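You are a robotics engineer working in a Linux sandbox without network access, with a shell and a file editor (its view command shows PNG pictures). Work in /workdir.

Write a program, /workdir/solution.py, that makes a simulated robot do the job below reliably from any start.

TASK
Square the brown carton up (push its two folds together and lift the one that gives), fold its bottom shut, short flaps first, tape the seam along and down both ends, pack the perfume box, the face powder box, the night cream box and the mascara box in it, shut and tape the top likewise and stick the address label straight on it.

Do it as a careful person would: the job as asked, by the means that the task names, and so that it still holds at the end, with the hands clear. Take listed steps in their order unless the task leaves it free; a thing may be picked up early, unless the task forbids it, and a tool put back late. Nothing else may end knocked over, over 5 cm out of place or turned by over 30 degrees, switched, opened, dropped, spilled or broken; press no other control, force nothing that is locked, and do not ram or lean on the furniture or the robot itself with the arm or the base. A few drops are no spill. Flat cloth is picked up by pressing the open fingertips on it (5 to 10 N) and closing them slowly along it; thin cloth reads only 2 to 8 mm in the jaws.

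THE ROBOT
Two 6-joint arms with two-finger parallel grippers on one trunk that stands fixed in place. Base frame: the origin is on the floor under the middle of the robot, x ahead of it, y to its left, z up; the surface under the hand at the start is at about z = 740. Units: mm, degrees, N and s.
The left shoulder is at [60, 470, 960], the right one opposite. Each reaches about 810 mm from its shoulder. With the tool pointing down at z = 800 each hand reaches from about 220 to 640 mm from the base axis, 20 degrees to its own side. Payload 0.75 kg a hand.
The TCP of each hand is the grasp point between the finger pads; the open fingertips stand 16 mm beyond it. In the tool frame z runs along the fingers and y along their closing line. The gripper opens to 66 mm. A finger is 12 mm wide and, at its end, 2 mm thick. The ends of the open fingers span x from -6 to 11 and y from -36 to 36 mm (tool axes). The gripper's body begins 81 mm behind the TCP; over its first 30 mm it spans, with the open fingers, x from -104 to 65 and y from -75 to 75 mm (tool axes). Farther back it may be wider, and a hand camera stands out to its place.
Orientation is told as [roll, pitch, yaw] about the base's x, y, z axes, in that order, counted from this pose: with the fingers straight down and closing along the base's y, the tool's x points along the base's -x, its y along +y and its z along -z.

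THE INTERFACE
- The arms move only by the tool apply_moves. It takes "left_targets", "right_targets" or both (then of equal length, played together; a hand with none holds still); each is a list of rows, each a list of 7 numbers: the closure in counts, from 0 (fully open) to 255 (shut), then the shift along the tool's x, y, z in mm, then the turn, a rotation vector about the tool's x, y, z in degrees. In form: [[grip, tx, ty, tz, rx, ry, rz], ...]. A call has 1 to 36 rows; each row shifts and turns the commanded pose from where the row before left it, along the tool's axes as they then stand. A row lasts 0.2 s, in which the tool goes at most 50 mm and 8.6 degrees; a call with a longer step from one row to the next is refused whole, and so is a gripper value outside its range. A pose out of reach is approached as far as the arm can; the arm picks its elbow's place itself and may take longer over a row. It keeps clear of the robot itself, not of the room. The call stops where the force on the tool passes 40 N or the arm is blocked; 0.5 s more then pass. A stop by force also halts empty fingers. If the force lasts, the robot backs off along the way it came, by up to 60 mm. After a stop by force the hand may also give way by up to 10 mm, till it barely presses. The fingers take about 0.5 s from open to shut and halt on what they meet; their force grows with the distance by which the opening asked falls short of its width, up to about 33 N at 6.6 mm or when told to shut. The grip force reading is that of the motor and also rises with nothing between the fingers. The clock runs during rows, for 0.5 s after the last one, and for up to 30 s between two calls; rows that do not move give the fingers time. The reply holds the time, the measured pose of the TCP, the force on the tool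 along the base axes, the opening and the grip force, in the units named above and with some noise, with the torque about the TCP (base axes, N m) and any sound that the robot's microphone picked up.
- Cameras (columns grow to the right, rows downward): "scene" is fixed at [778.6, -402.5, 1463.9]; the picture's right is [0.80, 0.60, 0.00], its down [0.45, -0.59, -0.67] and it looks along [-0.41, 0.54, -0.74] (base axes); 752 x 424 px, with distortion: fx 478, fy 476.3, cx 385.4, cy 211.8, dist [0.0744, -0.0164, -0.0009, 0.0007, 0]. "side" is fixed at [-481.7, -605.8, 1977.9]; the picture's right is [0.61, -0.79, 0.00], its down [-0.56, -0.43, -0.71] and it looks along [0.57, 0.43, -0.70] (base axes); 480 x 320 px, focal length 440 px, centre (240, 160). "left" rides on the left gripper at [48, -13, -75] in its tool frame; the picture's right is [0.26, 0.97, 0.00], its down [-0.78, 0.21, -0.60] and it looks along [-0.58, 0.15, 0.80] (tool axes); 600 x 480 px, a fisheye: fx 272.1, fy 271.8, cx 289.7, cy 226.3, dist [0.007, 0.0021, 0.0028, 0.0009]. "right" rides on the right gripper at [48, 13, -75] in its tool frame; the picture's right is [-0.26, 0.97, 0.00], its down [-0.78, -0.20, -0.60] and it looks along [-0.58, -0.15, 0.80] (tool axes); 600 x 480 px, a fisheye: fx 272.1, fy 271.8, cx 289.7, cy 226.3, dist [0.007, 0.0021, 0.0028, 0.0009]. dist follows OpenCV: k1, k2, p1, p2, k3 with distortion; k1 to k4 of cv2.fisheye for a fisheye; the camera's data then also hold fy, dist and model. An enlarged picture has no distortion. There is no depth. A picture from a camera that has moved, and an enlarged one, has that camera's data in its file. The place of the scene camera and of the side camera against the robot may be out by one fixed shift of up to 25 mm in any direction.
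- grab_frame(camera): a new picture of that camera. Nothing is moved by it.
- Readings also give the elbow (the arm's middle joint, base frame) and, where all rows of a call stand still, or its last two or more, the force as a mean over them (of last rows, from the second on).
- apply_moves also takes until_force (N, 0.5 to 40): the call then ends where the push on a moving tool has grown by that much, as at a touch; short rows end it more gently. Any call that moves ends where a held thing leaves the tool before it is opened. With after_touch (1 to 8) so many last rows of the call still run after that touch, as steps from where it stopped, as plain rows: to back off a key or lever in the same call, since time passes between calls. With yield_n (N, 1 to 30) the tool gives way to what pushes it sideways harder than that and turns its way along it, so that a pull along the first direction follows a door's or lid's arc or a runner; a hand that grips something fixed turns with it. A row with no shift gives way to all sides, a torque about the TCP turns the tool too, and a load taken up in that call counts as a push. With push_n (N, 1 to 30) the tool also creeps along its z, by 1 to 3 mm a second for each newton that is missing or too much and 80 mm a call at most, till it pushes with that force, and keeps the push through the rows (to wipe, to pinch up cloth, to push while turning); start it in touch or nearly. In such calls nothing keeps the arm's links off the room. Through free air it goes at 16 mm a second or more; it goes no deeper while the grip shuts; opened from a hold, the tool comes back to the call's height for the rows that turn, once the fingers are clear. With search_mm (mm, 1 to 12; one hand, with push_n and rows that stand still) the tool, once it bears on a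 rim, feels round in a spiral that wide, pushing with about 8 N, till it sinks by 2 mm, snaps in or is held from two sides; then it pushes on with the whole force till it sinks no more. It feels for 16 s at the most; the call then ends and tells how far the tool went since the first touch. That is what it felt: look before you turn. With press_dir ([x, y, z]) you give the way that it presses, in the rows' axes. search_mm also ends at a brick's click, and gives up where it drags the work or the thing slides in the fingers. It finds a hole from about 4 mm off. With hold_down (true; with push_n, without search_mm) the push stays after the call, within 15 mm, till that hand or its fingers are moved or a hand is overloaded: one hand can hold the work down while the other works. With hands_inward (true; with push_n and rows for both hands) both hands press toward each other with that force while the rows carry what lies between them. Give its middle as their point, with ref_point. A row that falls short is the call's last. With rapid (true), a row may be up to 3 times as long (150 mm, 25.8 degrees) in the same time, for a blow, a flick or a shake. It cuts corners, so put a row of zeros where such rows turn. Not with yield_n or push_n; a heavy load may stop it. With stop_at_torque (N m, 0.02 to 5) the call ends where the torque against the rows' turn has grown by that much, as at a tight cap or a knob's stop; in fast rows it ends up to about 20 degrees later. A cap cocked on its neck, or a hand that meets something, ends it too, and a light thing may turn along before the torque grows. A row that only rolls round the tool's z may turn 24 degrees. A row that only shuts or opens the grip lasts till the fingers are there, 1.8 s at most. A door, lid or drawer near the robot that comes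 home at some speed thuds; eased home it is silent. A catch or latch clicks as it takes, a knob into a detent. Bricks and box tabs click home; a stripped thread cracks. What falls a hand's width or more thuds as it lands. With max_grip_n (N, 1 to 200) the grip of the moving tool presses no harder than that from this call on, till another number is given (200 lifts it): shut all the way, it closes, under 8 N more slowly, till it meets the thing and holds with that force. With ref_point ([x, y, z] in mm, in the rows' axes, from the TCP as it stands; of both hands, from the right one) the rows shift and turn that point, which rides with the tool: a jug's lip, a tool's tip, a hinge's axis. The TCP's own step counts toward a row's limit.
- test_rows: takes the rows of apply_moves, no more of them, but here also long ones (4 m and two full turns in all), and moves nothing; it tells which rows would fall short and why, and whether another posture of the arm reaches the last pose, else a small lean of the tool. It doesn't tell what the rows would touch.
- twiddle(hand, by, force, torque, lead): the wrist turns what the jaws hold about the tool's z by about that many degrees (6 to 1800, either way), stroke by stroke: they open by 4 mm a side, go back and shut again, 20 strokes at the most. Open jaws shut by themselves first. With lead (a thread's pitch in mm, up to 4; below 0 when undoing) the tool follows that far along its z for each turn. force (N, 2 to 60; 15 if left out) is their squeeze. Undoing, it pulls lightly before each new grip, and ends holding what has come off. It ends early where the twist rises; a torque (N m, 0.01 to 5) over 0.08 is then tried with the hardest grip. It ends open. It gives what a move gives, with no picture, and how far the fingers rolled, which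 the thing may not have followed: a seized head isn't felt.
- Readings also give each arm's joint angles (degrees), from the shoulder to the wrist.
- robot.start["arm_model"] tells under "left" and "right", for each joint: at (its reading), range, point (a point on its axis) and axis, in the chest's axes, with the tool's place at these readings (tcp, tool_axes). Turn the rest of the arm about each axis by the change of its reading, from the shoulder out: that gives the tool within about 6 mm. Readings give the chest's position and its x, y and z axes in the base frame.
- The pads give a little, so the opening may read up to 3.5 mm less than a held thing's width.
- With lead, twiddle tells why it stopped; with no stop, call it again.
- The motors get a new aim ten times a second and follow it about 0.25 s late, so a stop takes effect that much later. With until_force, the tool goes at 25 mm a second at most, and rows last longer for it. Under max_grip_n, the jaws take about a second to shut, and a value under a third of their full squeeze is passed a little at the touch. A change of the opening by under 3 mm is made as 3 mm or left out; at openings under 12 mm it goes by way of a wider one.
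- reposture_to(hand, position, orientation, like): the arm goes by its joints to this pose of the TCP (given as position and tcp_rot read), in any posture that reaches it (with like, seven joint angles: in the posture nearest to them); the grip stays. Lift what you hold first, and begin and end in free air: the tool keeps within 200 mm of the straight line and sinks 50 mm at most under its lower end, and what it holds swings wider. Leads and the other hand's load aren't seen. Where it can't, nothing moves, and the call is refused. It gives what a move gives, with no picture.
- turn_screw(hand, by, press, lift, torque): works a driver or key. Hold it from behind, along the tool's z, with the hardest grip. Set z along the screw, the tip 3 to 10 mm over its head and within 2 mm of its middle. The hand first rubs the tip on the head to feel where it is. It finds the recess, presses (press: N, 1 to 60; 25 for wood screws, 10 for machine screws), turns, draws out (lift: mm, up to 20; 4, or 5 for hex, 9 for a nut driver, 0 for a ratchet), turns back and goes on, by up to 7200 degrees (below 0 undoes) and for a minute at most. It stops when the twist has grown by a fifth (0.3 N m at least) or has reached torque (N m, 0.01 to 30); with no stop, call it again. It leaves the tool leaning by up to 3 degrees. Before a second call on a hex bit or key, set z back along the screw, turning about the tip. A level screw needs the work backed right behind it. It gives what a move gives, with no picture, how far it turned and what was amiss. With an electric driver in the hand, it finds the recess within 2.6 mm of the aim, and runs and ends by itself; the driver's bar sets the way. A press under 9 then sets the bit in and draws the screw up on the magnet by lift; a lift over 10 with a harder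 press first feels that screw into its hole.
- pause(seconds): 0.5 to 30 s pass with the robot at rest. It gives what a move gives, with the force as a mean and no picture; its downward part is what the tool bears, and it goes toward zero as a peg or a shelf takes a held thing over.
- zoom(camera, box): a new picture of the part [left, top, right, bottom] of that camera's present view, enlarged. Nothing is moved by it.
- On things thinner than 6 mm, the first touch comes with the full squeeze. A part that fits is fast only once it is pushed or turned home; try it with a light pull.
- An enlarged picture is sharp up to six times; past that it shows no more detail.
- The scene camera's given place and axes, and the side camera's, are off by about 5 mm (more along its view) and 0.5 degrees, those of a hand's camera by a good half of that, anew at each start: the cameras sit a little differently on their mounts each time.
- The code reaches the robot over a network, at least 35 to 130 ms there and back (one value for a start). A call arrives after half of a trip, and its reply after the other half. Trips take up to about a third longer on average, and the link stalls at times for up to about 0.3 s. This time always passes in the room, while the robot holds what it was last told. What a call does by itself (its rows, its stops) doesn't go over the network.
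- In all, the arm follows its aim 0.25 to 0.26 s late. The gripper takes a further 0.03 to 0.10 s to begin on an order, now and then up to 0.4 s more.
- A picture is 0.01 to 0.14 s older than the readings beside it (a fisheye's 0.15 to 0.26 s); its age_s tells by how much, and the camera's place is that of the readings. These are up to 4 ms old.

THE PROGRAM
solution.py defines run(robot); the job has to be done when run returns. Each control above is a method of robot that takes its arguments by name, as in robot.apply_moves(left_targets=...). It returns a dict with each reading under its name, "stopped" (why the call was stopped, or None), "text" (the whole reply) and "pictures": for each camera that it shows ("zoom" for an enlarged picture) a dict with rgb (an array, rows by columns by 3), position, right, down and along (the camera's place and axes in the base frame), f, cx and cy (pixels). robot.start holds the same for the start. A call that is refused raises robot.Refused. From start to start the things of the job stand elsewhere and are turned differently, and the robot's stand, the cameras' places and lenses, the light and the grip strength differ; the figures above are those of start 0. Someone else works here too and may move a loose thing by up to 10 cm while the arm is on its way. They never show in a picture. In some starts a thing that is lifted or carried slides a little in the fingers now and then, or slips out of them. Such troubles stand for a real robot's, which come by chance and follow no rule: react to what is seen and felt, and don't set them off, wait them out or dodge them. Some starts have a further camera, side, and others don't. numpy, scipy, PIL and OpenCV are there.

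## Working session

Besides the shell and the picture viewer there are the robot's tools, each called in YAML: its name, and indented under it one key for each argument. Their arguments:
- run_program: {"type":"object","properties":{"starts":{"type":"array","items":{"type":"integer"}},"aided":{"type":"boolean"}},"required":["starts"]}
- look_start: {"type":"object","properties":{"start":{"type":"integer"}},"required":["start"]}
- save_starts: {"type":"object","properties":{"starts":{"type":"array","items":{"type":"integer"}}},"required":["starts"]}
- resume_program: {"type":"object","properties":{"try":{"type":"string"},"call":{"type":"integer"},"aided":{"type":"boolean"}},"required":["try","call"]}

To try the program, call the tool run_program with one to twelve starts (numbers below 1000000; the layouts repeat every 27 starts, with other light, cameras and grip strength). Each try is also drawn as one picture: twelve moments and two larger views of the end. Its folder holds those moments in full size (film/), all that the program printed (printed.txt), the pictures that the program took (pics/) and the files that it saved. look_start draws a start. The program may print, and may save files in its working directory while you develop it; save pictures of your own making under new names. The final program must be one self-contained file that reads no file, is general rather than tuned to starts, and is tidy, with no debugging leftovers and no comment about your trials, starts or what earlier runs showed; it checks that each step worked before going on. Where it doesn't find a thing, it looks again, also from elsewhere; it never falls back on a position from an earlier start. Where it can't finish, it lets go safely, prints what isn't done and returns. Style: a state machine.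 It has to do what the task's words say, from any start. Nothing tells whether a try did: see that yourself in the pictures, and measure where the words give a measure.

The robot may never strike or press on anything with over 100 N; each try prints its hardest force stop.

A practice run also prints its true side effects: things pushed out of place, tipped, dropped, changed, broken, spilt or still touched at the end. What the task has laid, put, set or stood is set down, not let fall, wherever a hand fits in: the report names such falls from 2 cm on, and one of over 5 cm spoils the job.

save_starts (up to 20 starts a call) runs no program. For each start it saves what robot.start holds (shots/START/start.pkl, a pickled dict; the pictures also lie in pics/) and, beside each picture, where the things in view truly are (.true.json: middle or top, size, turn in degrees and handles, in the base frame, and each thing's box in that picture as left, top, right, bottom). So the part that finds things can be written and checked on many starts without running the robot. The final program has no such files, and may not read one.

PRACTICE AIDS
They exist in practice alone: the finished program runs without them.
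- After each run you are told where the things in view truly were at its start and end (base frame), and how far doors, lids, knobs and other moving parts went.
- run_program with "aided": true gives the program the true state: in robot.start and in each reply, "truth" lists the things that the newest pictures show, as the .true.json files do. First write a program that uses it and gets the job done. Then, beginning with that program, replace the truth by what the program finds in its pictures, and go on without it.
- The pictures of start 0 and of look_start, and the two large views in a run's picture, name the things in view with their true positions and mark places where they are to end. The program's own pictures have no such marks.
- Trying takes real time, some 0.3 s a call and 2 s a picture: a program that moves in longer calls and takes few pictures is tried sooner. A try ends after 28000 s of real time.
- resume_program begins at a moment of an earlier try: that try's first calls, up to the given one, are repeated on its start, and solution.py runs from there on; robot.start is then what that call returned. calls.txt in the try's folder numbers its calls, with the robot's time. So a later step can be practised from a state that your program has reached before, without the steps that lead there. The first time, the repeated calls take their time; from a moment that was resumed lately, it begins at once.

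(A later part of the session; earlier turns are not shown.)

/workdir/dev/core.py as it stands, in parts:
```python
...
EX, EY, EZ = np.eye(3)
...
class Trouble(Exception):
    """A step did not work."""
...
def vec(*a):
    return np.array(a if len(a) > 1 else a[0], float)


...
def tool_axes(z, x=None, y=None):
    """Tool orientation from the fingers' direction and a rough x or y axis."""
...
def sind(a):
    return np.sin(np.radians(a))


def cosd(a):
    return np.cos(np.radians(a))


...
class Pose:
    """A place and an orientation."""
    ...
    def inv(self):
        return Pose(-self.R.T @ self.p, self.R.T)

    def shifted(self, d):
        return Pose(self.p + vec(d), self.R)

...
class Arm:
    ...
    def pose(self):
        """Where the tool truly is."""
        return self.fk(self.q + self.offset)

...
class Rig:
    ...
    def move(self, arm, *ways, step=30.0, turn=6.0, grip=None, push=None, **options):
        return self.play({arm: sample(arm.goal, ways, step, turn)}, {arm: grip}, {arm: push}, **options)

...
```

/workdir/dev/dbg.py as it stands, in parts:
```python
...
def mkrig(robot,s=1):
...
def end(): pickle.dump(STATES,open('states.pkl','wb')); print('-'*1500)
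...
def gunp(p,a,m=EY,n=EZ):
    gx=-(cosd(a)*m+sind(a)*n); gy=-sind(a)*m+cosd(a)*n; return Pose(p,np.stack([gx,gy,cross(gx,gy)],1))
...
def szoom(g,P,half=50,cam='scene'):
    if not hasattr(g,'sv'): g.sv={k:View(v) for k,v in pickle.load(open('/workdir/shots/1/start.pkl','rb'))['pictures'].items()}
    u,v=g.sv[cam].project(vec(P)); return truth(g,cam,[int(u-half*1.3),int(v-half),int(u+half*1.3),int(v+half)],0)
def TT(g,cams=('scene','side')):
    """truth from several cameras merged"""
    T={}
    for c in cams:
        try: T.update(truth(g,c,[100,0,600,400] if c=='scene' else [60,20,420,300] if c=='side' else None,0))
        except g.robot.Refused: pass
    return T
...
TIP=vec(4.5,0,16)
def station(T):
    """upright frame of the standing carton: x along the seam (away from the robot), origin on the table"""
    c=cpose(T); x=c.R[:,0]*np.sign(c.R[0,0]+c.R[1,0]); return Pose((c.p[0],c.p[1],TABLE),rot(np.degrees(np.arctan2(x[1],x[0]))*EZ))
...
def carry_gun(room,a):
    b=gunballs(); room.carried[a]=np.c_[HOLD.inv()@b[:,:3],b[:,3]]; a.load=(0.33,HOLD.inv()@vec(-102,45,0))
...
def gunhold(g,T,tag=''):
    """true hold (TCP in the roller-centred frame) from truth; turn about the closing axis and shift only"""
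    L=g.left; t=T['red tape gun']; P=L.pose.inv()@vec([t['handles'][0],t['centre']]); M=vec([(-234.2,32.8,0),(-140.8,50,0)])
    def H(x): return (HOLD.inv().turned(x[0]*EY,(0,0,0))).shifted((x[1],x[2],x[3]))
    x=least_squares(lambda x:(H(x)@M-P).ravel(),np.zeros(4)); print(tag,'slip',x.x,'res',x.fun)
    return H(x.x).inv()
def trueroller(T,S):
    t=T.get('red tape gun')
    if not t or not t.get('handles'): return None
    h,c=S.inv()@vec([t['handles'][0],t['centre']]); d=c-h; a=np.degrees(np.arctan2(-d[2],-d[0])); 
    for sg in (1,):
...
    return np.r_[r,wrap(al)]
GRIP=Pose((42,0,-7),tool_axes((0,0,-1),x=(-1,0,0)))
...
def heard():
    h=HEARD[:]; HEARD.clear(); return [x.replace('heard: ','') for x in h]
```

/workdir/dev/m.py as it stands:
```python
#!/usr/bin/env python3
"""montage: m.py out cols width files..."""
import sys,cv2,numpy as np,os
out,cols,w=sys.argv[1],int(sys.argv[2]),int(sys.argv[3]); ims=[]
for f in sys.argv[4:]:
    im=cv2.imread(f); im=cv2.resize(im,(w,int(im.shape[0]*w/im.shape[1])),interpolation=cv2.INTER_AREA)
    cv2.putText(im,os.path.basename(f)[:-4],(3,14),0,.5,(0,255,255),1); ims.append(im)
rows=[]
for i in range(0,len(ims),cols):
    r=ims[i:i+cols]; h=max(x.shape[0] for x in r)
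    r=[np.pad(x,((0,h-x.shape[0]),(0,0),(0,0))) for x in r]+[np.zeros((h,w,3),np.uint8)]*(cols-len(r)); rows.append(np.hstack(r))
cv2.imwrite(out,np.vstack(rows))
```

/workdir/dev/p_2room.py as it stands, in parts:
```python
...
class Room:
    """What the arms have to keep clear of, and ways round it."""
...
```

```bash
cd /workdir; cat dev/dbg.py; cat dev/mk.sh dev/zs.sh dev/last.sh dev/off.py dev/t.py; ls runs | tail -8; awk '/^def run/{p=1} p' runs/061_start1/solution.py
```

```text
# ---- dev only
import pickle, time, os
np.set_printoptions(precision=1,suppress=True,linewidth=200)
Pose.__repr__=lambda s:'%s z%s y%s'%(s.p.round(1),(s.R[:,2]*100).round(),(s.R[:,1]*100).round())
OFF={1:([0.82,-0.13,-0.14,-1.1,-0.61,5.31],[-0.81,0.28,-0.55,1.49,1.48,-5.46])}
def mkrig(robot,s=1):
    if 'arm_model' not in robot.start: robot.start['arm_model']=pickle.load(open('/workdir/shots/%d/start.pkl'%s,'rb'))['arm_model']
    g=Rig(robot); g.left.offset,g.right.offset=map(vec,OFF[s])
    g.note(robot.pause(seconds=.8))
    for a in g.arms: a.guess_aim(); a.grip=0 if a.width>62 else 255
    import glob; best=None; STATES.clear()
    for f in sorted(glob.glob('/workdir/runs/*/states.pkl'))[-12:]:
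        for t,st in pickle.load(open(f,'rb')):
            d=sum(np.abs(x['q']-a.q).sum() for x,a in zip(st,g.arms))+abs(t-g.reply['time_s'])*.05
            if best is None or d<best[0]: best=d,st
    if best and best[0]<2.5:
        for x,a in zip(best[1],g.arms): a.__dict__.update({k:v for k,v in x.items() if k!='q'}); a.aim=a.fk(a.q_aim)
        print('restored',round(best[0],2))
    return g
def show(g,tag='',arms=None):
    print(tag,'t',g.reply['time_s'],g.reply['stopped'] or '',[l for l in g.reply['text'].split('\n') if 'sound' in l or 'heard' in l] or '')
    for a in arms or g.arms: print('   ',a.name[0],a.pose,'e',a.pose.p-a.goal.p,'F',a.force,'w',a.width)
def truth(g,cam='scene',box=None,show=True):
    r=g.robot.zoom(camera=cam,box=box) if box else g.robot.grab_frame(camera=cam)
    T={t['name'].replace('brown carton','c'):t for t in r.get('truth',[])}
    if show: print('    T',' | '.join('%s %s'%(n[2:].replace(' flap','').replace('bottom','B').replace('top','T'),t['now']) for n,t in T.items() if 'now' in t),*[(T[k].get('centre',T[k].get('top')),T[k]['yaw'],T[k].get('tilt')) for k in('c','c inside') if k in T])
    return T
def campose(a): return a.pose@Pose((48,-13*a.side,-75),np.array([[.26*a.side,.97,0],[-.78,.21*a.side,-.6],[-.58,.15*a.side,.8]]).T)
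def peek(g,a,P,half=60,show=True):
    c=campose(a).inv()@vec(P); r=np.hypot(c[0],c[1]); t=np.arctan2(r,c[2])*272/r; u,v=290+c[0]*t,226+c[1]*t
    u,v=np.clip(u,half,600-half),np.clip(v,half,480-half)
    return truth(g,a.name,[int(u-half),int(v-half),int(u+half),int(v+half)],show)
STATES=[]
def end(): pickle.dump(STATES,open('states.pkl','wb')); print('-'*1500)
CP={'left wall':(101.7,0,0),'right wall':(-101.7,0,0),'back wall':(0,71.7,0)}
CV={'left bottom flap':(100,0,-42),'right bottom flap':(-100,0,-42),'left top flap':(100,0,42),'right top flap':(-100,0,42),
    'front bottom flap':(0,-70,-46),'back bottom flap':(0,70,-46),'front top flap':(0,-70,46),'back top flap':(0,70,46)}
def cpose(T):
    A=[];B=[]
    for k,p in CP.items():
        if 'c '+k in T: A.append(p);B.append(T['c '+k]['centre'])
    for k,p in CV.items():
        if 'c '+k in T: A.append(p);B.append(T['c '+k]['pivot'])
    if 'c' in T: A.append((0,-71.7,0));B.append(T['c']['centre'])
    A=vec(A);B=vec(B); R=Rotation.align_vectors(B-B.mean(0),A-A.mean(0))[0].as_matrix()
    return Pose(B.mean(0)-R@A.mean(0),R)
def flaps(T): return ' '.join('%s=%s'%(''.join(w[0] for w in n.split()[1:3]),t['now']) for n,t in sorted(T.items()) if 'now' in t)
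def go(g,a,P,grip=None):
    qs=a.postures(P)
    if not qs: raise Trouble('no posture %s'%P)
    q=min(qs,key=lambda q:np.abs(q-a.q_goal).sum()); g.swing(a,q,grip); return q
def snap(g,a,box=None):
    r=g.robot.zoom(camera=a.name,box=box) if box else g.robot.grab_frame(camera=a.name)
    v=View(r['pictures']['zoom' if box else a.name]); v.pose=a.pose@(a.reading.inv()@v.pose); return v
def ortho(v,F,u0,u1,v0,v1,S=4,name=None,step=10):
    u,w=np.meshgrid(np.arange(u0*S,u1*S)/S,np.arange(v1*S,v0*S,-1)/S)
    im=v.pick(v.rgb,v.project(F@np.stack([u,w,0*u],-1))).copy()
    for a in range(u0,u1,step): cv2.line(im,((a-u0)*S,0),((a-u0)*S,9999 if a%(2*step)==0 else 8),(0,255,255),1); cv2.putText(im,str(a),((a-u0)*S,18),0,.35,(255,255,255))
    for a in range(v0,v1,step): cv2.line(im,(0,(v1-a)*S),(9999 if a%(2*step)==0 else 8,(v1-a)*S),(0,255,255),1); cv2.putText(im,str(a),(8,(v1-a)*S),0,.35,(255,255,255))
    if name: cv2.imwrite(name,im[...,::-1])
    return im
HOLD=Pose((234.2,-32.8,0)).inv()@Pose((49,0,-7.5),tool_axes((sind(20),0,-cosd(20)),x=(-1,0,0)))
def gunp(p,a,m=EY,n=EZ):
    gx=-(cosd(a)*m+sind(a)*n); gy=-sind(a)*m+cosd(a)*n; return Pose(p,np.stack([gx,gy,cross(gx,gy)],1))
def lookp(a,eye,target,xhint):
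    d=unit(vec(target)-vec(eye)); Rm=tool_axes(d,x=xhint)@rot((0,10,0)); return Pose(eye,Rm)@Pose((-48,13*a.side,75))
def zoomat(g,a,P,half=60):
    c=campose(a).inv()@vec(P); r=np.hypot(c[0],c[1]); t=np.arctan2(r,c[2])*272/r; u,v=290+c[0]*t,226+c[1]*t
    u,v=np.clip(u,half,600-half),np.clip(v,half,480-half)
    return snap(g,a,[int(u-half),int(v-half),int(u+half),int(v+half)])
def szoom(g,P,half=50,cam='scene'):
    if not hasattr(g,'sv'): g.sv={k:View(v) for k,v in pickle.load(open('/workdir/shots/1/start.pkl','rb'))['pictures'].items()}
    u,v=g.sv[cam].project(vec(P)); return truth(g,cam,[int(u-half*1.3),int(v-half),int(u+half*1.3),int(v+half)],0)
def TT(g,cams=('scene','side')):
    """truth from several cameras merged"""
    T={}
    for c in cams:
        try: T.update(truth(g,c,[100,0,600,400] if c=='scene' else [60,20,420,300] if c=='side' else None,0))
        except g.robot.Refused: pass
    return T
def walls(T):
    return {k[2:]:(t['centre'],t.get('now')) for k,t in T.items() if k=='c' or k.endswith('wall')}
def enter(g,a,ways,grip=None):
    path=[ways[0]]+sample(ways[0],ways[1:],20,5); e=a.entries(path)
    if not e: raise Trouble('no entry %s %s'%(a.name,[a.postures(w) for w in (ways[0],ways[-1])]))
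    g.swing(a,e[0][0],grip); return e[0][0]
TIP=vec(4.5,0,16)
def station(T):
    """upright frame of the standing carton: x along the seam (away from the robot), origin on the table"""
    c=cpose(T); x=c.R[:,0]*np.sign(c.R[0,0]+c.R[1,0]); return Pose((c.p[0],c.p[1],TABLE),rot(np.degrees(np.arctan2(x[1],x[0]))*EZ))
def dense(ways,step=20): return [ways[0]]+sample(ways[0],ways[1:],step,5)
def reach(room,a,ways,grip=None,but=('carton',)):
    path,qs,gap=room.choose(a,[dense(ways)],but=but); room.travel(a,qs[0],grip); return gap
def heading(S): return np.degrees(np.arctan2(S.R[1,0],S.R[0,0]))
def gunballs():
    """the gun as balls in the roller-centred frame"""
    b=[(0,0,z,13) for z in(-17,0,17)]+[(-11,24,z,8) for z in(-22,0,22)]+[(x-232,35,0,18) for x in range(-50,70,25)]
    b+=[(-112+40*cosd(a),60+40*sind(a),z,16) for a in range(0,360,36) for z in(-14,14)]+[(x,y,z,12) for x,y in((-25,10),(-50,20),(-150,30)) for z in(-18,18)]
    return vec(b)
def carry_gun(room,a):
    b=gunballs(); room.carried[a]=np.c_[HOLD.inv()@b[:,:3],b[:,3]]; a.load=(0.33,HOLD.inv()@vec(-102,45,0))
def take_gun(g,room,H=vec(331,392,769)):
    L=g.left; G=Pose(H+(48,0,-7),tool_axes((sind(20),0,-cosd(20)),x=(-1,0,0)))
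    reach(room,L,[G.back(100),G],0); g.move(L,G.back(50),free=True)
    g.move(L,G,step=10); g.set_grip(L,255); hold=Pose(H).inv()@G; N=H+(240,-33,-29)
    def gun(s,r=None,d=(0,0,0)): return Pose(H).turned(EX*(45*s if r is None else r),N).turned(EY*45*s,N).shifted(d)
    L.load=(0.15,hold.inv()@vec(130,10,0))
    g.play({L:[gun(s,d=(-20*s,0,0))@hold for s in np.linspace(0,1,16)[1:]]}); carry_gun(room,L)
    g.play({L:[gun(1,45+45*s,d=(-20,0,80*s))@hold for s in np.linspace(0,1,12)[1:]]})
def says(g): return [l for l in g.reply['text'].split('\n') if not l.startswith(('left','right','chest','time','stops so'))]
ROLLER=HOLD.inv().p
def gunhold(g,T,tag=''):
    """true hold (TCP in the roller-centred frame) from truth; turn about the closing axis and shift only"""
    L=g.left; t=T['red tape gun']; P=L.pose.inv()@vec([t['handles'][0],t['centre']]); M=vec([(-234.2,32.8,0),(-140.8,50,0)])
    def H(x): return (HOLD.inv().turned(x[0]*EY,(0,0,0))).shifted((x[1],x[2],x[3]))
    x=least_squares(lambda x:(H(x)@M-P).ravel(),np.zeros(4)); print(tag,'slip',x.x,'res',x.fun)
    return H(x.x).inv()
def trueroller(T,S):
    t=T.get('red tape gun')
    if not t or not t.get('handles'): return None
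    h,c=S.inv()@vec([t['handles'][0],t['centre']]); d=c-h; a=np.degrees(np.arctan2(-d[2],-d[0])); 
    for sg in (1,):
        G=gunp((0,0,0),0,EX); e=G.R@vec(93.4,17.2,0); a0=np.degrees(np.arctan2(-e[2],-e[0])); al=a-a0
        G=gunp((0,0,0),al,EX); r=c-G@vec(-140.8,50,0); r[1]=c[1]+d[1]*1.45
    return np.r_[r,wrap(al)]
GRIP=Pose((42,0,-7),tool_axes((0,0,-1),x=(-1,0,0)))
def take_gun2(g,room,H):
    global HOLD
    L=g.left; G=H@GRIP; HOLD=Pose((234.2,-32.8,0)).inv()@GRIP
    reach(room,L,[G.back(100),G],0); g.move(L,G.back(50),free=True)
    g.move(L,G,step=10); g.set_grip(L,255); N=H@vec(120,80.5,-26)
    g.play({L:[G.turned(-H.R[:,0]*a,N) for a in np.linspace(0,55,14)[1:]]}); carry_gun(room,L)
    up=G.turned(-H.R[:,0]*90,N); up=up.turned(up.R[:,2]*-50*1,up.p)
    if (up@HOLD.inv().p)[2]>up.p[2]: up=up.turned(up.R[:,2]*100,up.p)
    g.move(L,Pose(G.p+(0,0,260),up.R),step=15,turn=4)
HEARD=[]
_note=Rig.note
def note(self,reply):
    HEARD.extend(l for l in reply['text'].split('\n') if not l.startswith(('left','right','chest','time','stops so'))); _note(self,reply)
    STATES.append((reply['time_s'],[{k:getattr(a,k) for k in ('q','q_aim','q_goal','trim','lag','load','grip')} for a in self.arms])); return reply
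Rig.note=note
def heard():
    h=HEARD[:]; HEARD.clear(); return [x.replace('heard: ','') for x in h]
#!/bin/bash
# mk.sh < experiment : builds solution.py from the parts plus stdin
cd /workdir; cat dev/core.py $(ls dev/p_*.py 2>/dev/null) dev/dbg.py - > solution.py; python3 -m py_compile solution.py
#!/bin/bash
# zs.sh [cols width]: print the newest run and make a montage of its close zooms and hand pictures
cd /workdir; d=$(ls -dt runs/*/ | head -1); echo $d; grep -v '^-----' $d/printed.txt | cut -c1-${W:-200}
python3 - <<P
import json,glob,os
fs=[f[:-4]+'png' for f in sorted(glob.glob('$d/pics/*.json')) if 'true' not in f and '/000_' not in f and (json.load(open(f))['f']>900 or 'zoom' not in f)]
if fs: os.system('dev/m.py v/a.png ${1:-3} ${2:-520} '+' '.join(fs[-12:]))
P
tail -1 $d/calls.txt
#!/bin/bash
# last.sh [cols width]: print output of the newest run and make a montage of its pictures
cd /workdir; d=$(ls -dt runs/*/ | head -1); echo $d; grep -v '^-----' $d/printed.txt | cut -c1-${W:-200}
f=$(ls $d/pics/*.png 2>/dev/null| grep -v '/000_'); [ -n "$f" ] && dev/m.py v/a.png ${1:-4} ${2:-400} $f; tail -1 $d/calls.txt
import pickle,sys
exec(open('/workdir/dev/core.py').read())
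np.set_printoptions(precision=1,suppress=True,linewidth=200)
Pose.__repr__=lambda s:'%s z%s y%s'%(s.p.round(1),(s.R[:,2]*100).round(),(s.R[:,1]*100).round())
S=pickle.load(open('/workdir/shots/1/start.pkl','rb'))
L,R=Arm('left',S),Arm('right',S)
import glob
for f in sorted(glob.glob('/workdir/dev/p_*.py')): exec(open(f).read())
exec(open('/workdir/dev/off.py').read()); exec(open('/workdir/dev/dbg.py').read())
HOLD=Pose((232.3,-34.7,0)).inv()@GRIP
S=Pose((429,45,TABLE),rot(22*EZ)); W=lambda s,z,a: S@gunp((s,0,z),a,EX)@HOLD
for k in ((85,178,28),(100,178,24),(114,166,22),(113,122,22),(116,116,15)): print(k,L.postures(W(*k))[:1],W(*k)@HOLD.inv()@vec(-292,35,0))
054_start1
055_start1
056_start1
057_start1
058_start1
059_start1
060_start1
061_start1
def run(robot):
  try:
    global HOLD
    g=mkrig(robot); L,R=g.arms; room=Room(g); HOLD=Pose((234.2,-32.8,0)).inv()@GRIP; carry_gun(room,L); L.guess_aim()
    T=TT(g); S=station(T)
    W=lambda s,z,a: S@gunp((s,0,z),a,EX)@HOLD
    g.move(L,W(-130,210,76),step=20,turn=4,free=True); g.move(L,W(-130,116,80),step=15,free=True); g.move(L,L.goal,free=True)
    HOLD=gunhold(g,TT(g),'start'); carry_gun(room,L); RC=HOLD.inv().p; print(L.q)
    def to(s,z,a,f=(0,0),step=5,pic=0):
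        why=g.move(L,W(s,z,a),step=step,turn=3,push=(S.R@(f[0],0,f[1]),RC)); T=TT(g,('scene',)); G=S.inv()@L.pose@HOLD.inv(); tr=trueroller(T,S)
        print(vec(s,z,a),vec(f),'read',G.p,round(np.degrees(np.arctan2(-G.R[2,0],-G.R[0,0])),1),'true',tr,'F',S.R.T@L.force,'w',L.width,(S.inv()@station(T).p)[:2],heard())
        if pic: szoom(g,L.pose@RC,45,'side')
        if why or abs(tr[1])>14: raise Trouble(why)
    for f in (1,2,3,5): to(-116,114,80,(f,0))
    to(-116,135,80,(5,1)); to(-116,160,80,(4,2)); to(-114,186,80,(0,3)); to(-96,184,82,(1,1)); to(-92,178,82,(1,-3)); to(-50,178,85,(1,-3))
    P2=S@Pose((5,-56,166),tool_axes((0,sind(55),-cosd(55)),x=-EZ))@Pose(-TIP)
    g.move(R,R.pose.shifted((0,0,15)),step=5)
    g.move(R,P2.shifted((0,0,15)),step=15); g.move(R,P2,P2,step=5,push=((0,0,-16),TIP)); print(room.gaps(R,R.q+R.offset,None,room.partner(R)))
    to(50,178,50,(1,-3),8); to(98,178,27,(1,-3),7)
    for a in (20,40,60,80): to(104+12*sind(a),166+12*cosd(a),26,(-4*sind(a),-4*cosd(a)),3)
    to(116,156,25,(-6,0),3); to(116,144,25,(-8,0),3); to(116,132,25,(-10,0),3,1)
  finally: end()
```

```bash
cd /workdir; grep -v '^-----' runs/061_start1/printed.txt | cut -c1-260; tail -55 runs/061_start1/calls.txt | cut -c1-100
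```

```text
start slip [ 1.9 -4.4 -0.  -2.8] res [ 0.1 -0.5 -0.  -0.1  0.5  0. ]
[ 58.   11.1 118.9 165.6  41.1  16.5]
[-116.  114.   80.] [1. 0.] read [-119.6    1.7  111.1] 79.2 true [-115.4    2.   110.8   80.4] F [-1.1  1.3 -6.5] w 21.8 [0. 0.] []
[-116.  114.   80.] [2. 0.] read [-118.7    1.5  111.4] 79.5 true [-115.9    2.   111.7   80.2] F [-3.2  2.  -6.3] w 21.8 [0. 0.] []
[-116.  114.   80.] [3. 0.] read [-117.5    1.2  111.5] 79.6 true [-115.     1.7  111.7   80.2] F [-1.8  0.3 -6.1] w 21.8 [0. 0.] []
[-116.  114.   80.] [5. 0.] read [-114.5    1.7  111.4] 80.0 true [-117.4    0.8  111.3   79.2] F [-3.7  1.  -7.2] w 21.8 [0. 0.] []
[-116.  135.   80.] [5. 1.] read [-111.8    0.4  131.3] 80.6 true [-115.9    0.5  130.4   79.4] F [-4.2 -0.3 -8.4] w 21.8 [0. 0.] []
[-116.  160.   80.] [4. 2.] read [-111.     0.5  158.9] 80.7 true [-117.5   -2.2  158.2   78.8] F [-3.4 -1.  -8.7] w 21.8 [0. 0.] []
[-114.  186.   80.] [0. 3.] read [-113.1   -2.2  187.4] 80.0 true [-114.1   -4.4  186.5   79.5] F [ 1.2 -1.5 -7.4] w 21.8 [0. 0.] []
[-96. 184.  82.] [1. 1.] read [-88.5   0.5 184.9] 82.7 true [-88.5  -4.  183.9  82.6] F [-1.   2.6 -3.8] w 21.8 [0. 0.] []
[-92. 178.  82.] [ 1. -3.] read [-86.5   0.8 177.4] 82.9 true [-86.1  -4.8 176.   82.8] F [ 0.1 -1.6  2.4] w 21.8 [0. 0.] ['rip']
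[-50. 178.  85.] [ 1. -3.] read [-50.8   0.6 177.7] 85.0 true [-49.6  -1.3 176.5  85.2] F [-3.5  3.7  0.2] w 21.8 [0. 0.] ['rip']
{'table': np.float64(161.47130723086912), 'deck': np.float64(177.18880759638517), 'other arm': np.float64(20.80062063089158)}
[ 50. 178.  50.] [ 1. -3.] read [ 46.2   4.4 177.2] 48.9 true [ 44.7  10.2 176.5  48.4] F [-4.2  3.3  1.1] w 21.8 [-0.1 -1.3] ['rip', 'rip, rip, rip, rip']
[ 98. 178.  27.] [ 1. -3.] read [ 94.2   6.4 177.2] 25.7 true [ 92.   13.8 176.2  25. ] F [-7.3  4.4  0.2] w 21.8 [-0.1 -1.3] ['rip, rip']
[108.1 177.3  26. ] [-1.4 -3.8] read [ 95.3   4.1 176.8] 23.8 true [ 92.2  10.7 177.8  22.6] F [-8.1  5.5  1.1] w 21.8 [-0.4 -2.1] ['rip']
[111.7 175.2  26. ] [-2.6 -3.1] read [ 95.2   3.5 176.9] 23.1 true [ 94.1  11.3 175.7  22.6] F [-7.9  6.   0.3] w 21.8 [-0.4 -2.6] []
[114.4 172.   26. ] [-3.5 -2. ] read [ 94.9   2.8 177. ] 22.4 true [ 93.6   8.6 175.9  22. ] F [-8.5  6.4  0.7] w 21.8 [-0.4 -2.6] []
[115.8 168.1  26. ] [-3.9 -0.7] read [ 94.8   1.6 176.9] 21.8 true [ 93.6   9.6 176.   21.4] F [-7.1  6.4 -0.3] w 21.8 [-0.4 -2.6] []
[116. 156.  25.] [-6.  0.] read [ 84.1  -3.4 176.7] 19.4 true [ 82.8   5.5 175.9  19. ] F [-1.5  0.3  1.4] w 21.8 [-0.4 -2.6] []
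[116. 144.  25.] [-8.  0.] read [ 71.9  -6.2 176.6] 15.5 true [ 70.2   2.4 177.   14.7] F [ 0.7 -0.7  3.7] w 21.8 [-0.4 -2.6] ['rip']
[116. 132.  25.] [-10.   0.] read [ 60.9  -7.5 173. ] 12.9 true [ 58.3   1.4 177.   11. ] F [ 2.7 -1.5  4. ] w 22.0 [-0.4 -2.7] ['rip']
218 361.9 s apply_moves
219 363.5 s apply_moves
220 364.7 s apply_moves
221 368.0 s apply_moves
222 371.7 s apply_moves
223 373.1 s pause
224 373.2 s zoom
225 373.3 s zoom
226 378.4 s apply_moves
227 380.4 s apply_moves
228 381.2 s apply_moves
229 381.3 s zoom
230 381.4 s zoom
231 382.8 s apply_moves
232 382.9 s zoom
233 383.7 s apply_moves
234 383.8 s zoom
235 384.6 s apply_moves
236 384.7 s zoom
237 385.5 s apply_moves
238 385.6 s zoom
239 387.2 s apply_moves
240 387.3 s zoom
241 388.9 s apply_moves
242 389.1 s zoom
243 390.9 s apply_moves
244 391.0 s zoom
245 392.2 s apply_moves
246 392.3 s zoom
247 393.3 s apply_moves
248 393.4 s zoom
249 395.4 s apply_moves
250 395.5 s zoom
251 396.7 s apply_moves
252 398.7 s apply_moves
253 400.1 s apply_moves
254 406.4 s apply_moves
255 406.5 s zoom
256 410.7 s apply_moves
257 410.8 s zoom
258 412.4 s apply_moves
259 412.5 s zoom
260 413.5 s apply_moves
261 413.6 s zoom
262 414.7 s apply_moves
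263 414.8 s zoom
264 415.8 s apply_moves
265 415.9 s zoom
266 417.7 s apply_moves
267 417.8 s zoom
268 419.2 s apply_moves
269 419.3 s zoom
270 420.9 s apply_moves
271 421.0 s zoom
272 421.1 s zoom
```

```bash
cd /workdir; python3 - <<'E'
import json
t=json.load(open('shots/1/pics/000_scene.true.json')) if False else None
import glob
f=sorted(glob.glob('shots/1/**/*.true.json',recursive=True)); print(f)
for x in json.load(open([a for a in f if 'scene' in a][0]))['things']: print(x)
E
ls runs/061_start1 runs/061_start1/film | head -50
```

```text
['shots/1/pics/000_left.true.json', 'shots/1/pics/000_right.true.json', 'shots/1/pics/000_scene.true.json', 'shots/1/pics/000_side.true.json']
{'name': 'perfume box', 'centre': [323.0, 280.0, 757.0], 'size': [46.0, 80.0, 34.0], 'yaw': 13.0, 'tilt': 0, 'foot_top_z': [740.0, 774.0], 'box': [279, 180, 310, 209]}
{'name': 'brown carton inside', 'top': [355.0, 105.0, 813.0], 'size': [188.0, 128.0], 'yaw': -90.0}
{'name': 'face powder box', 'centre': [459.0, -317.0, 752.0], 'size': [54.0, 54.0, 24.0], 'yaw': -10.0, 'tilt': 0, 'foot_top_z': [740.0, 764.0], 'box': [421, 330, 458, 365]}
{'name': 'night cream box', 'centre': [473.0, 291.0, 758.0], 'size': [50.0, 50.0, 36.0], 'yaw': 164.0, 'tilt': 0, 'foot_top_z': [740.0, 776.0], 'box': [339, 171, 359, 193]}
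{'name': 'mascara box', 'centre': [359.0, -225.0, 751.0], 'size': [24.0, 85.0, 22.0], 'yaw': 175.0, 'tilt': 0, 'foot_top_z': [740.0, 762.0], 'box': [360, 307, 382, 348]}
{'name': 'address label', 'centre': [513.0, -240.0, 815.0], 'size': [60.0, 40.0, 0.0], 'yaw': -90.0, 'tilt': 0, 'foot_top_z': [815.0, 816.0], 'box': [435, 275, 467, 300]}
{'name': 'brown carton left bottom flap', 'centre': [318.0, 135.0, 748.0], 'handles': [[290.0, 113.0, 749.0]], 'moves': 'turns', 'axis': [0.0, -1.0, 0.03], 'pivot': [353.0, 135.0, 748.0], 'now': 0.0, 'shut_open': [90.0, 0.0], 'box': [285, 211, 327, 247]}
{'name': 'brown carton front bottom flap', 'centre': [314.0, 105.0, 742.0], 'handles': [[286.0, 137.0, 742.0]], 'moves': 'turns', 'axis': [0.0, 1.0, 0.0], 'pivot': [349.0, 105.0, 742.0], 'now': 0.0, 'shut_open': [90.0, 0.0], 'box': [284, 217, 324, 267]}
{'name': 'brown carton left wall', 'centre': [395.0, 135.0, 748.0], 'moves': 'turns', 'axis': [-1.0, 0.0, 0.0], 'pivot': [395.0, 65.0, 749.0], 'now': 2.0, 'shut_open': [90.0, 0.0], 'box': [313, 204, 362, 241]}
{'name': 'brown carton back bottom flap', 'centre': [314.0, -35.0, 751.0], 'handles': [[286.0, -67.0, 751.0]], 'moves': 'turns', 'axis': [0.0, -1.0, 0.0], 'pivot': [349.0, -35.0, 751.0], 'now': 0.0, 'shut_open': [90.0, 0.0], 'box': [296, 242, 351, 305]}
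{'name': 'brown carton right bottom flap', 'centre': [318.0, -65.0, 744.0], 'handles': [[290.0, -43.0, 743.0]], 'moves': 'turns', 'axis': [0.0, 1.0, -0.03], 'pivot': [353.0, -65.0, 744.0], 'now': -0.0, 'shut_open': [90.0, 0.0], 'box': [318, 297, 352, 307]}
{'name': 'brown carton left top flap', 'centre': [472.0, 135.0, 748.0], 'handles': [[500.0, 135.0, 748.0]], 'moves': 'turns', 'axis': [0.0, 1.0, -0.03], 'pivot': [437.0, 135.0, 748.0], 'now': 0.0, 'shut_open': [90.0, 0.0], 'box': [346, 200, 390, 233]}
{'name': 'brown carton front top flap', 'centre': [476.0, 105.0, 742.0], 'handles': [[504.0, 105.0, 742.0]], 'moves': 'turns', 'axis': [0.0, -1.0, 0.0], 'pivot': [441.0, 105.0, 742.0], 'now': 0.0, 'shut_open': [90.0, 0.0]}
{'name': 'brown carton back wall', 'centre': [395.0, -35.0, 751.0], 'moves': 'turns', 'axis': [-1.0, 0.0, 0.0], 'pivot': [395.0, -135.0, 749.0], 'now': 178.0, 'shut_open': [90.0, 0.0], 'box': [326, 233, 395, 298]}
{'name': 'brown carton right wall', 'centre': [395.0, -65.0, 744.0], 'moves': 'turns', 'axis': [-1.0, 0.0, 0.0], 'pivot': [395.0, 5.0, 743.0], 'now': 2.0, 'shut_open': [90.0, 0.0], 'box': [353, 288, 393, 299]}
{'name': 'brown carton back top flap', 'centre': [476.0, -35.0, 751.0], 'handles': [[504.0, -35.0, 751.0]], 'moves': 'turns', 'axis': [0.0, 1.0, 0.0], 'pivot': [441.0, -35.0, 751.0], 'now': 0.0, 'shut_open': [90.0, 0.0], 'box': [364, 228, 426, 287]}
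runs/061_start1:
calls.txt
film
film.png
pics
printed.txt
solution.py
states.pkl

runs/061_start1/film:
00_368s.png
01_368s.png
02_387s.png
03_387s.png
04_387s.png
05_387s.png
06_411s.png
07_411s.png
08_411s.png
09_411s.png
10_421s.png
11_421s.png
```

```bash
cd /workdir
dev/mk.sh <<'E'
def run(robot):
  try:
    global HOLD
    g=mkrig(robot); L,R=g.arms; room=Room(g); HOLD=Pose((234.2,-32.8,0)).inv()@GRIP
    T=TT(g); S=station(T)
    HOLD=gunhold(g,T,'start'); carry_gun(room,L); RC=HOLD.inv().p; print(L.q)
    st={'t':0}
    W=lambda s,z,a: S@gunp((s,st['t'],z),a,EX)@HOLD
    def to(s,z,a,f=(0,0),step=5,pic=0):
        why=g.move(L,W(s,z,a),step=step,turn=3,push=(S.R@(f[0],0,f[1]),RC)); T=TT(g,('scene',)); G=S.inv()@L.pose@HOLD.inv(); tr=trueroller(T,S)
        print(vec(s,z,a),vec(f),'read',G.p,round(np.degrees(np.arctan2(-G.R[2,0],-G.R[0,0])),1),'true',tr,'F',S.R.T@L.force,'w',L.width,(S.inv()@station(T).p)[:2],heard())
        if pic: szoom(g,L.pose@RC,45,'side')
        if why or abs(tr[1])>18: raise Trouble(why)
        return G.p
    for f in (3,6,8,10): to(-116,112,80,(f,0))
    to(-116,125,80,(10,2)); to(-116,140,80,(9,3));to(-116,155,80,(7,3),pic=1); to(-116,168,80,(2,3)); to(-114,186,80,(0,3)); to(-98,184,82,(1,1)); to(-94,178,82,(2,-4)); to(-50,178,85,(3,-4),pic=1)
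    P2=S@Pose((5,-56,166),tool_axes((0,sind(55),-cosd(55)),x=-EZ))@Pose(-TIP)
    g.move(R,R.pose.shifted((0,0,15)),step=5)
    g.move(R,P2.shifted((0,0,15)),step=15); g.move(R,P2,P2,step=5,push=((0,0,-16),TIP))
    to(0,178,68,(4,-4),8); to(50,178,50,(4,-4),8); st['t']=-4; to(90,178,32,(5,-4),7)
    for f in (5,6,7,8,9):
        p=to(114,176,27,(f,-3),5)
        if p[0]>112: break
    to(116,162,25,(-3,-3),4); to(116,156,25,(-8,-3),3); to(116,144,25,(-10,-4),3); to(116,130,25,(-10,-4),3); to(116,116,25,(-10,-4),3,1)
  finally: end()
E
```

```text
(no output)
```

resume_program:
  try: "061_start1"
  call: 230
  aided: true

```text
start 1: the program crashed; ended at 407 s after 34 calls; force stops 0; side effects: pc carton back bottom is still touched; pc gun is still touched; picture: runs/062_start1/film.png
truly, at the start (base frame, mm): perfume box middle [323.0, 280.0, 757.0], turned 13.0 degrees; brown carton inside top [355.0, 105.0, 813.0], turned -90.0 degrees; face powder box middle [459.0, -317.0, 752.0], turned -10.0 degrees; night cream box middle [473.0, 291.0, 758.0], turned 164.0 degrees; mascara box middle [359.0, -225.0, 751.0], turned 175.0 degrees; address label middle [513.0, -240.0, 815.0], turned -90.0 degrees; brown carton left bottom flap middle [318.0, 135.0, 748.0], turned to 0.0 degrees (shut 90.0, open 0.0); brown carton front bottom flap middle [314.0, 105.0, 742.0], turned to 0.0 degrees (shut 90.0, open 0.0); brown carton left wall middle [395.0, 135.0, 748.0], turned to 2.0 degrees (shut 90.0, open 0.0); brown carton back bottom flap middle [314.0, -35.0, 751.0], turned to 0.0 degrees (shut 90.0, open 0.0); brown carton right bottom flap middle [318.0, -65.0, 744.0], turned to -0.0 degrees (shut 90.0, open 0.0); brown carton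 left top flap middle [472.0, 135.0, 748.0], turned to 0.0 degrees (shut 90.0, open 0.0); brown carton front top flap middle [476.0, 105.0, 742.0], turned to 0.0 degrees (shut 90.0, open 0.0); brown carton back wall middle [395.0, -35.0, 751.0], turned to 178.0 degrees (shut 90.0, open 0.0); brown carton right wall middle [395.0, -65.0, 744.0], turned to 2.0 degrees (shut 90.0, open 0.0); brown carton back top flap middle [476.0, -35.0, 751.0], turned to 0.0 degrees (shut 90.0, open 0.0)
truly, at the end (base frame, mm): perfume box middle [323.0, 280.0, 757.0], turned 13.0 degrees; brown carton inside top [430.0, 41.0, 896.0], turned -158.0 degrees; face powder box middle [459.0, -317.0, 752.0], turned -10.0 degrees; night cream box middle [472.0, 292.0, 758.0], turned 163.0 degrees; mascara box middle [359.0, -225.0, 751.0], turned 175.0 degrees; address label middle [513.0, -240.0, 815.0], turned -90.0 degrees; brown carton back bottom flap middle [443.0, 7.0, 902.0], turned to 90.3 degrees (shut 90.0, open 0.0); brown carton back wall middle [456.0, -26.0, 856.0], turned to 90.6 degrees (shut 90.0, open 0.0); brown carton left bottom flap middle [491.0, 65.0, 898.0], turned to 90.0 degrees (shut 90.0, open 0.0); brown carton front bottom flap middle [417.0, 75.0, 902.0], turned to 90.3 degrees (shut 90.0, open 0.0); red tape gun middle [394.0, -24.0, 1056.0], turned -108.0 degrees; brown carton left wall middle [525.0, 78.0, 856.0], turned to 89.4 degrees (shut 90.0, open 0.0); brown carton right wall middle [335.0, 3.0, 856.0], turned to 89.4 degrees (shut 90.0, open 0.0); brown carton back top flap middle [455.0, -25.0, 775.0], turned to 1.9 degrees (shut 90.0, open 0.0); brown carton left top flap middle [525.0, 78.0, 779.0], turned to -1.2 degrees (shut 90.0, open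 0.0); brown carton right top flap middle [335.0, 3.0, 779.0], turned to -0.0 degrees (shut 90.0, open 0.0)
truly, parts that move: brown carton left bottom flap turns from 90 (shut) to 0 (open) degrees: 0 at the start, 0 to 125.4 on the way, 90 at the end; brown carton front bottom flap turns from 90 (shut) to 0 (open) degrees: 0 at the start, 0 to 90.3 on the way, 90.3 at the end; brown carton left wall turns from 90 (shut) to 0 (open) degrees: 2 at the start, 2 to 135 on the way, 89.4 at the end; brown carton back bottom flap turns from 90 (shut) to 0 (open) degrees: 0 at the start, -0.9 to 90.3 on the way, 90.3 at the end; brown carton right bottom flap turns from 90 (shut) to 0 (open) degrees: -0 at the start, -0 to 119.8 on the way, 90 at the end; brown carton left top flap turns from 90 (shut) to 0 (open) degrees: 0 at the start, -1.3 to 0 on the way, -1.2 at the end; brown carton front top flap turns from 90 (shut) to 0 (open) degrees: 0 at the start, -1.9 to 4.1 on the way, 4.1 at the end; brown carton back wall turns from 90 (shut) to 0 (open) degrees: 178 at the start, 45 to 178 on the way, 90.6 at the end
.5] w 21.8 [ 0.1 -0.1] []
[-94. 178.  82.] [ 2. -4.] read [-85.6  -1.5 180. ] 83.2 true [-85.3  -6.6 176.3  83.3] F [-0.8 -1.7  5.6] w 21.8 [0.2 0. ] ['rip']
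[-50. 178.  85.] [ 3. -4.] read [-49.4  -2.2 179.8] 85.9 true [-47.7  -4.7 176.3  86.3] F [-5.2  3.8  2.8] w 21.8 [0.2 0. ] ['rip']
[  0. 178.  68.] [ 4. -4.] read [-54.5 -11.3 168. ] 68.4 true [ -92.  -115.3  170.7   56.9] F [-14.3  -3.8  -3.1] w 22.7 [ 0.4 -1.3] ['rip, snap']
------------------------------------------------------------------------------------------------------------------------------------------------------------------------------------------------------------------------------------------------------------------------------------------------------------------------------------------------------------------------------------------------------------------------------------------------------------------------------------------------------------------------------------------------------------------------------------------------------------------------------------------------------------------------------------------------------------------------------------------------------------------------------------------------------------------------------------------------------------------------------------------------------------------------------------------------------------------------------------------------------------------------------------------------------------------------------------------------------------------------------------------------------------------------------------------------------------------------------------------------------------------------------------------------------------------------------------------------------------------------------------------------------------------------------------------------------------------------------------------------------------------------------------------------------------
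Traceback (most recent call last):
  File "solution.py", line 724, in run
    to(0,178,68,(4,-4),8); to(50,178,50,(4,-4),8); st['t']=-4; to(90,178,32,(5,-4),7)
    ~~^^^^^^^^^^^^^^^^^^^
  File "solution.py", line 717, in to
    if why or abs(tr[1])>18: raise Trouble(why)
                             ^^^^^^^^^^^^^^^^^^
<run_path>.Trouble: None
```

```bash
cd /workdir; W=260 dev/zs.sh 3 520
```

```text
runs/062_start1/
restored 1.69
start slip [-1.4 -1.7  0.1  0.3] res [-0.4 -0.5 -0.   0.4  0.5  0. ]
[ 58.2  11.  119.  166.2  40.9  16. ]
[-116.  112.   80.] [3. 0.] read [-116.7    2.1  111.3] 80.2 true [-116.4    2.1  110.8   80.4] F [-3.2  2.3 -2.7] w 21.8 [ 0.1 -0.1] []
[-116.  112.   80.] [6. 0.] read [-113.8    1.1  111.3] 80.3 true [-116.6    1.5  110.4   79.4] F [-4.8  2.8 -3. ] w 21.8 [ 0.1 -0.1] []
[-116.  112.   80.] [8. 0.] read [-103.5    1.8  111. ] 81.6 true [-114.6    1.   110.1   78.5] F [-4.3  3.3 -3.3] w 22.5 [ 0.1 -0.1] []
[-116.  112.   80.] [10.  0.] read [-93.5   2.6 111.5] 83.3 true [-115.8   -0.8  110.5   76.8] F [-5.5  3.1 -2.1] w 23.2 [ 0.1 -0.1] []
[-116.  125.   80.] [10.  2.] read [-88.9   2.9 123.2] 84.3 true [-117.1   -0.2  121.4   76.3] F [-5.9 -0.9 -8.8] w 23.4 [ 0.1 -0.1] ['rip']
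[-116.  140.   80.] [9. 3.] read [-88.5   1.4 140.2] 84.3 true [-115.4   -2.5  138.4   76.6] F [-4.2 -0.6 -9.2] w 23.4 [ 0.1 -0.1] ['rip']
[-116.  155.   80.] [7. 3.] read [-88.8   2.1 156. ] 84.0 true [-114.5   -2.8  154.4   76.6] F [-2.1 -1.6 -8.9] w 23.6 [ 0.1 -0.1] []
[-116.  168.   80.] [2. 3.] read [-105.9   -0.9  170.2] 80.9 true [-113.3   -8.9  167.1   78.7] F [ 0.1 -1.4 -7.5] w 22.1 [ 0.1 -0.1] []
[-114.  186.   80.] [0. 3.] read [-111.5   -0.5  187.5] 80.2 true [-113.1   -8.3  184.5   79.7] F [ 0.4 -0.9 -8.3] w 21.8 [ 0.1 -0.1] []
[-98. 184.  82.] [1. 1.] read [-91.1   0.3 184.1] 82.6 true [-91.7  -6.9 180.8  82.4] F [-1.6  3.9 -3.5] w 21.8 [ 0.1 -0.1] []
[-94. 178.  82.] [ 2. -4.] read [-85.6  -1.5 180. ] 83.2 true [-85.3  -6.6 176.3  83.3] F [-0.8 -1.7  5.6] w 21.8 [0.2 0. ] ['rip']
[-50. 178.  85.] [ 3. -4.] read [-49.4  -2.2 179.8] 85.9 true [-47.7  -4.7 176.3  86.3] F [-5.2  3.8  2.8] w 21.8 [0.2 0. ] ['rip']
[  0. 178.  68.] [ 4. -4.] read [-54.5 -11.3 168. ] 68.4 true [ -92.  -115.3  170.7   56.9] F [-14.3  -3.8  -3.1] w 22.7 [ 0.4 -1.3] ['rip, snap']
Traceback (most recent call last):
  File "solution.py", line 724, in run
    to(0,178,68,(4,-4),8); to(50,178,50,(4,-4),8); st['t']=-4; to(90,178,32,(5,-4),7)
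    ~~^^^^^^^^^^^^^^^^^^^
  File "solution.py", line 717, in to
    if why or abs(tr[1])>18: raise Trouble(why)
                             ^^^^^^^^^^^^^^^^^^
<run_path>.Trouble: None
264 407.2 s zoom
```

```bash
cd /workdir; ls runs/062_start1/pics | grep png | tail -5; python3 - <<'E'
import glob,os
fs=sorted(glob.glob('/workdir/runs/062_start1/pics/*zoom*.png'))[-4:]
os.system('dev/m.py v/a.png 2 700 '+' '.join(fs))
E
```

```text
290_zoom.png
292_zoom.png
294_zoom.png
295_zoom.png
300_zoom.png
```

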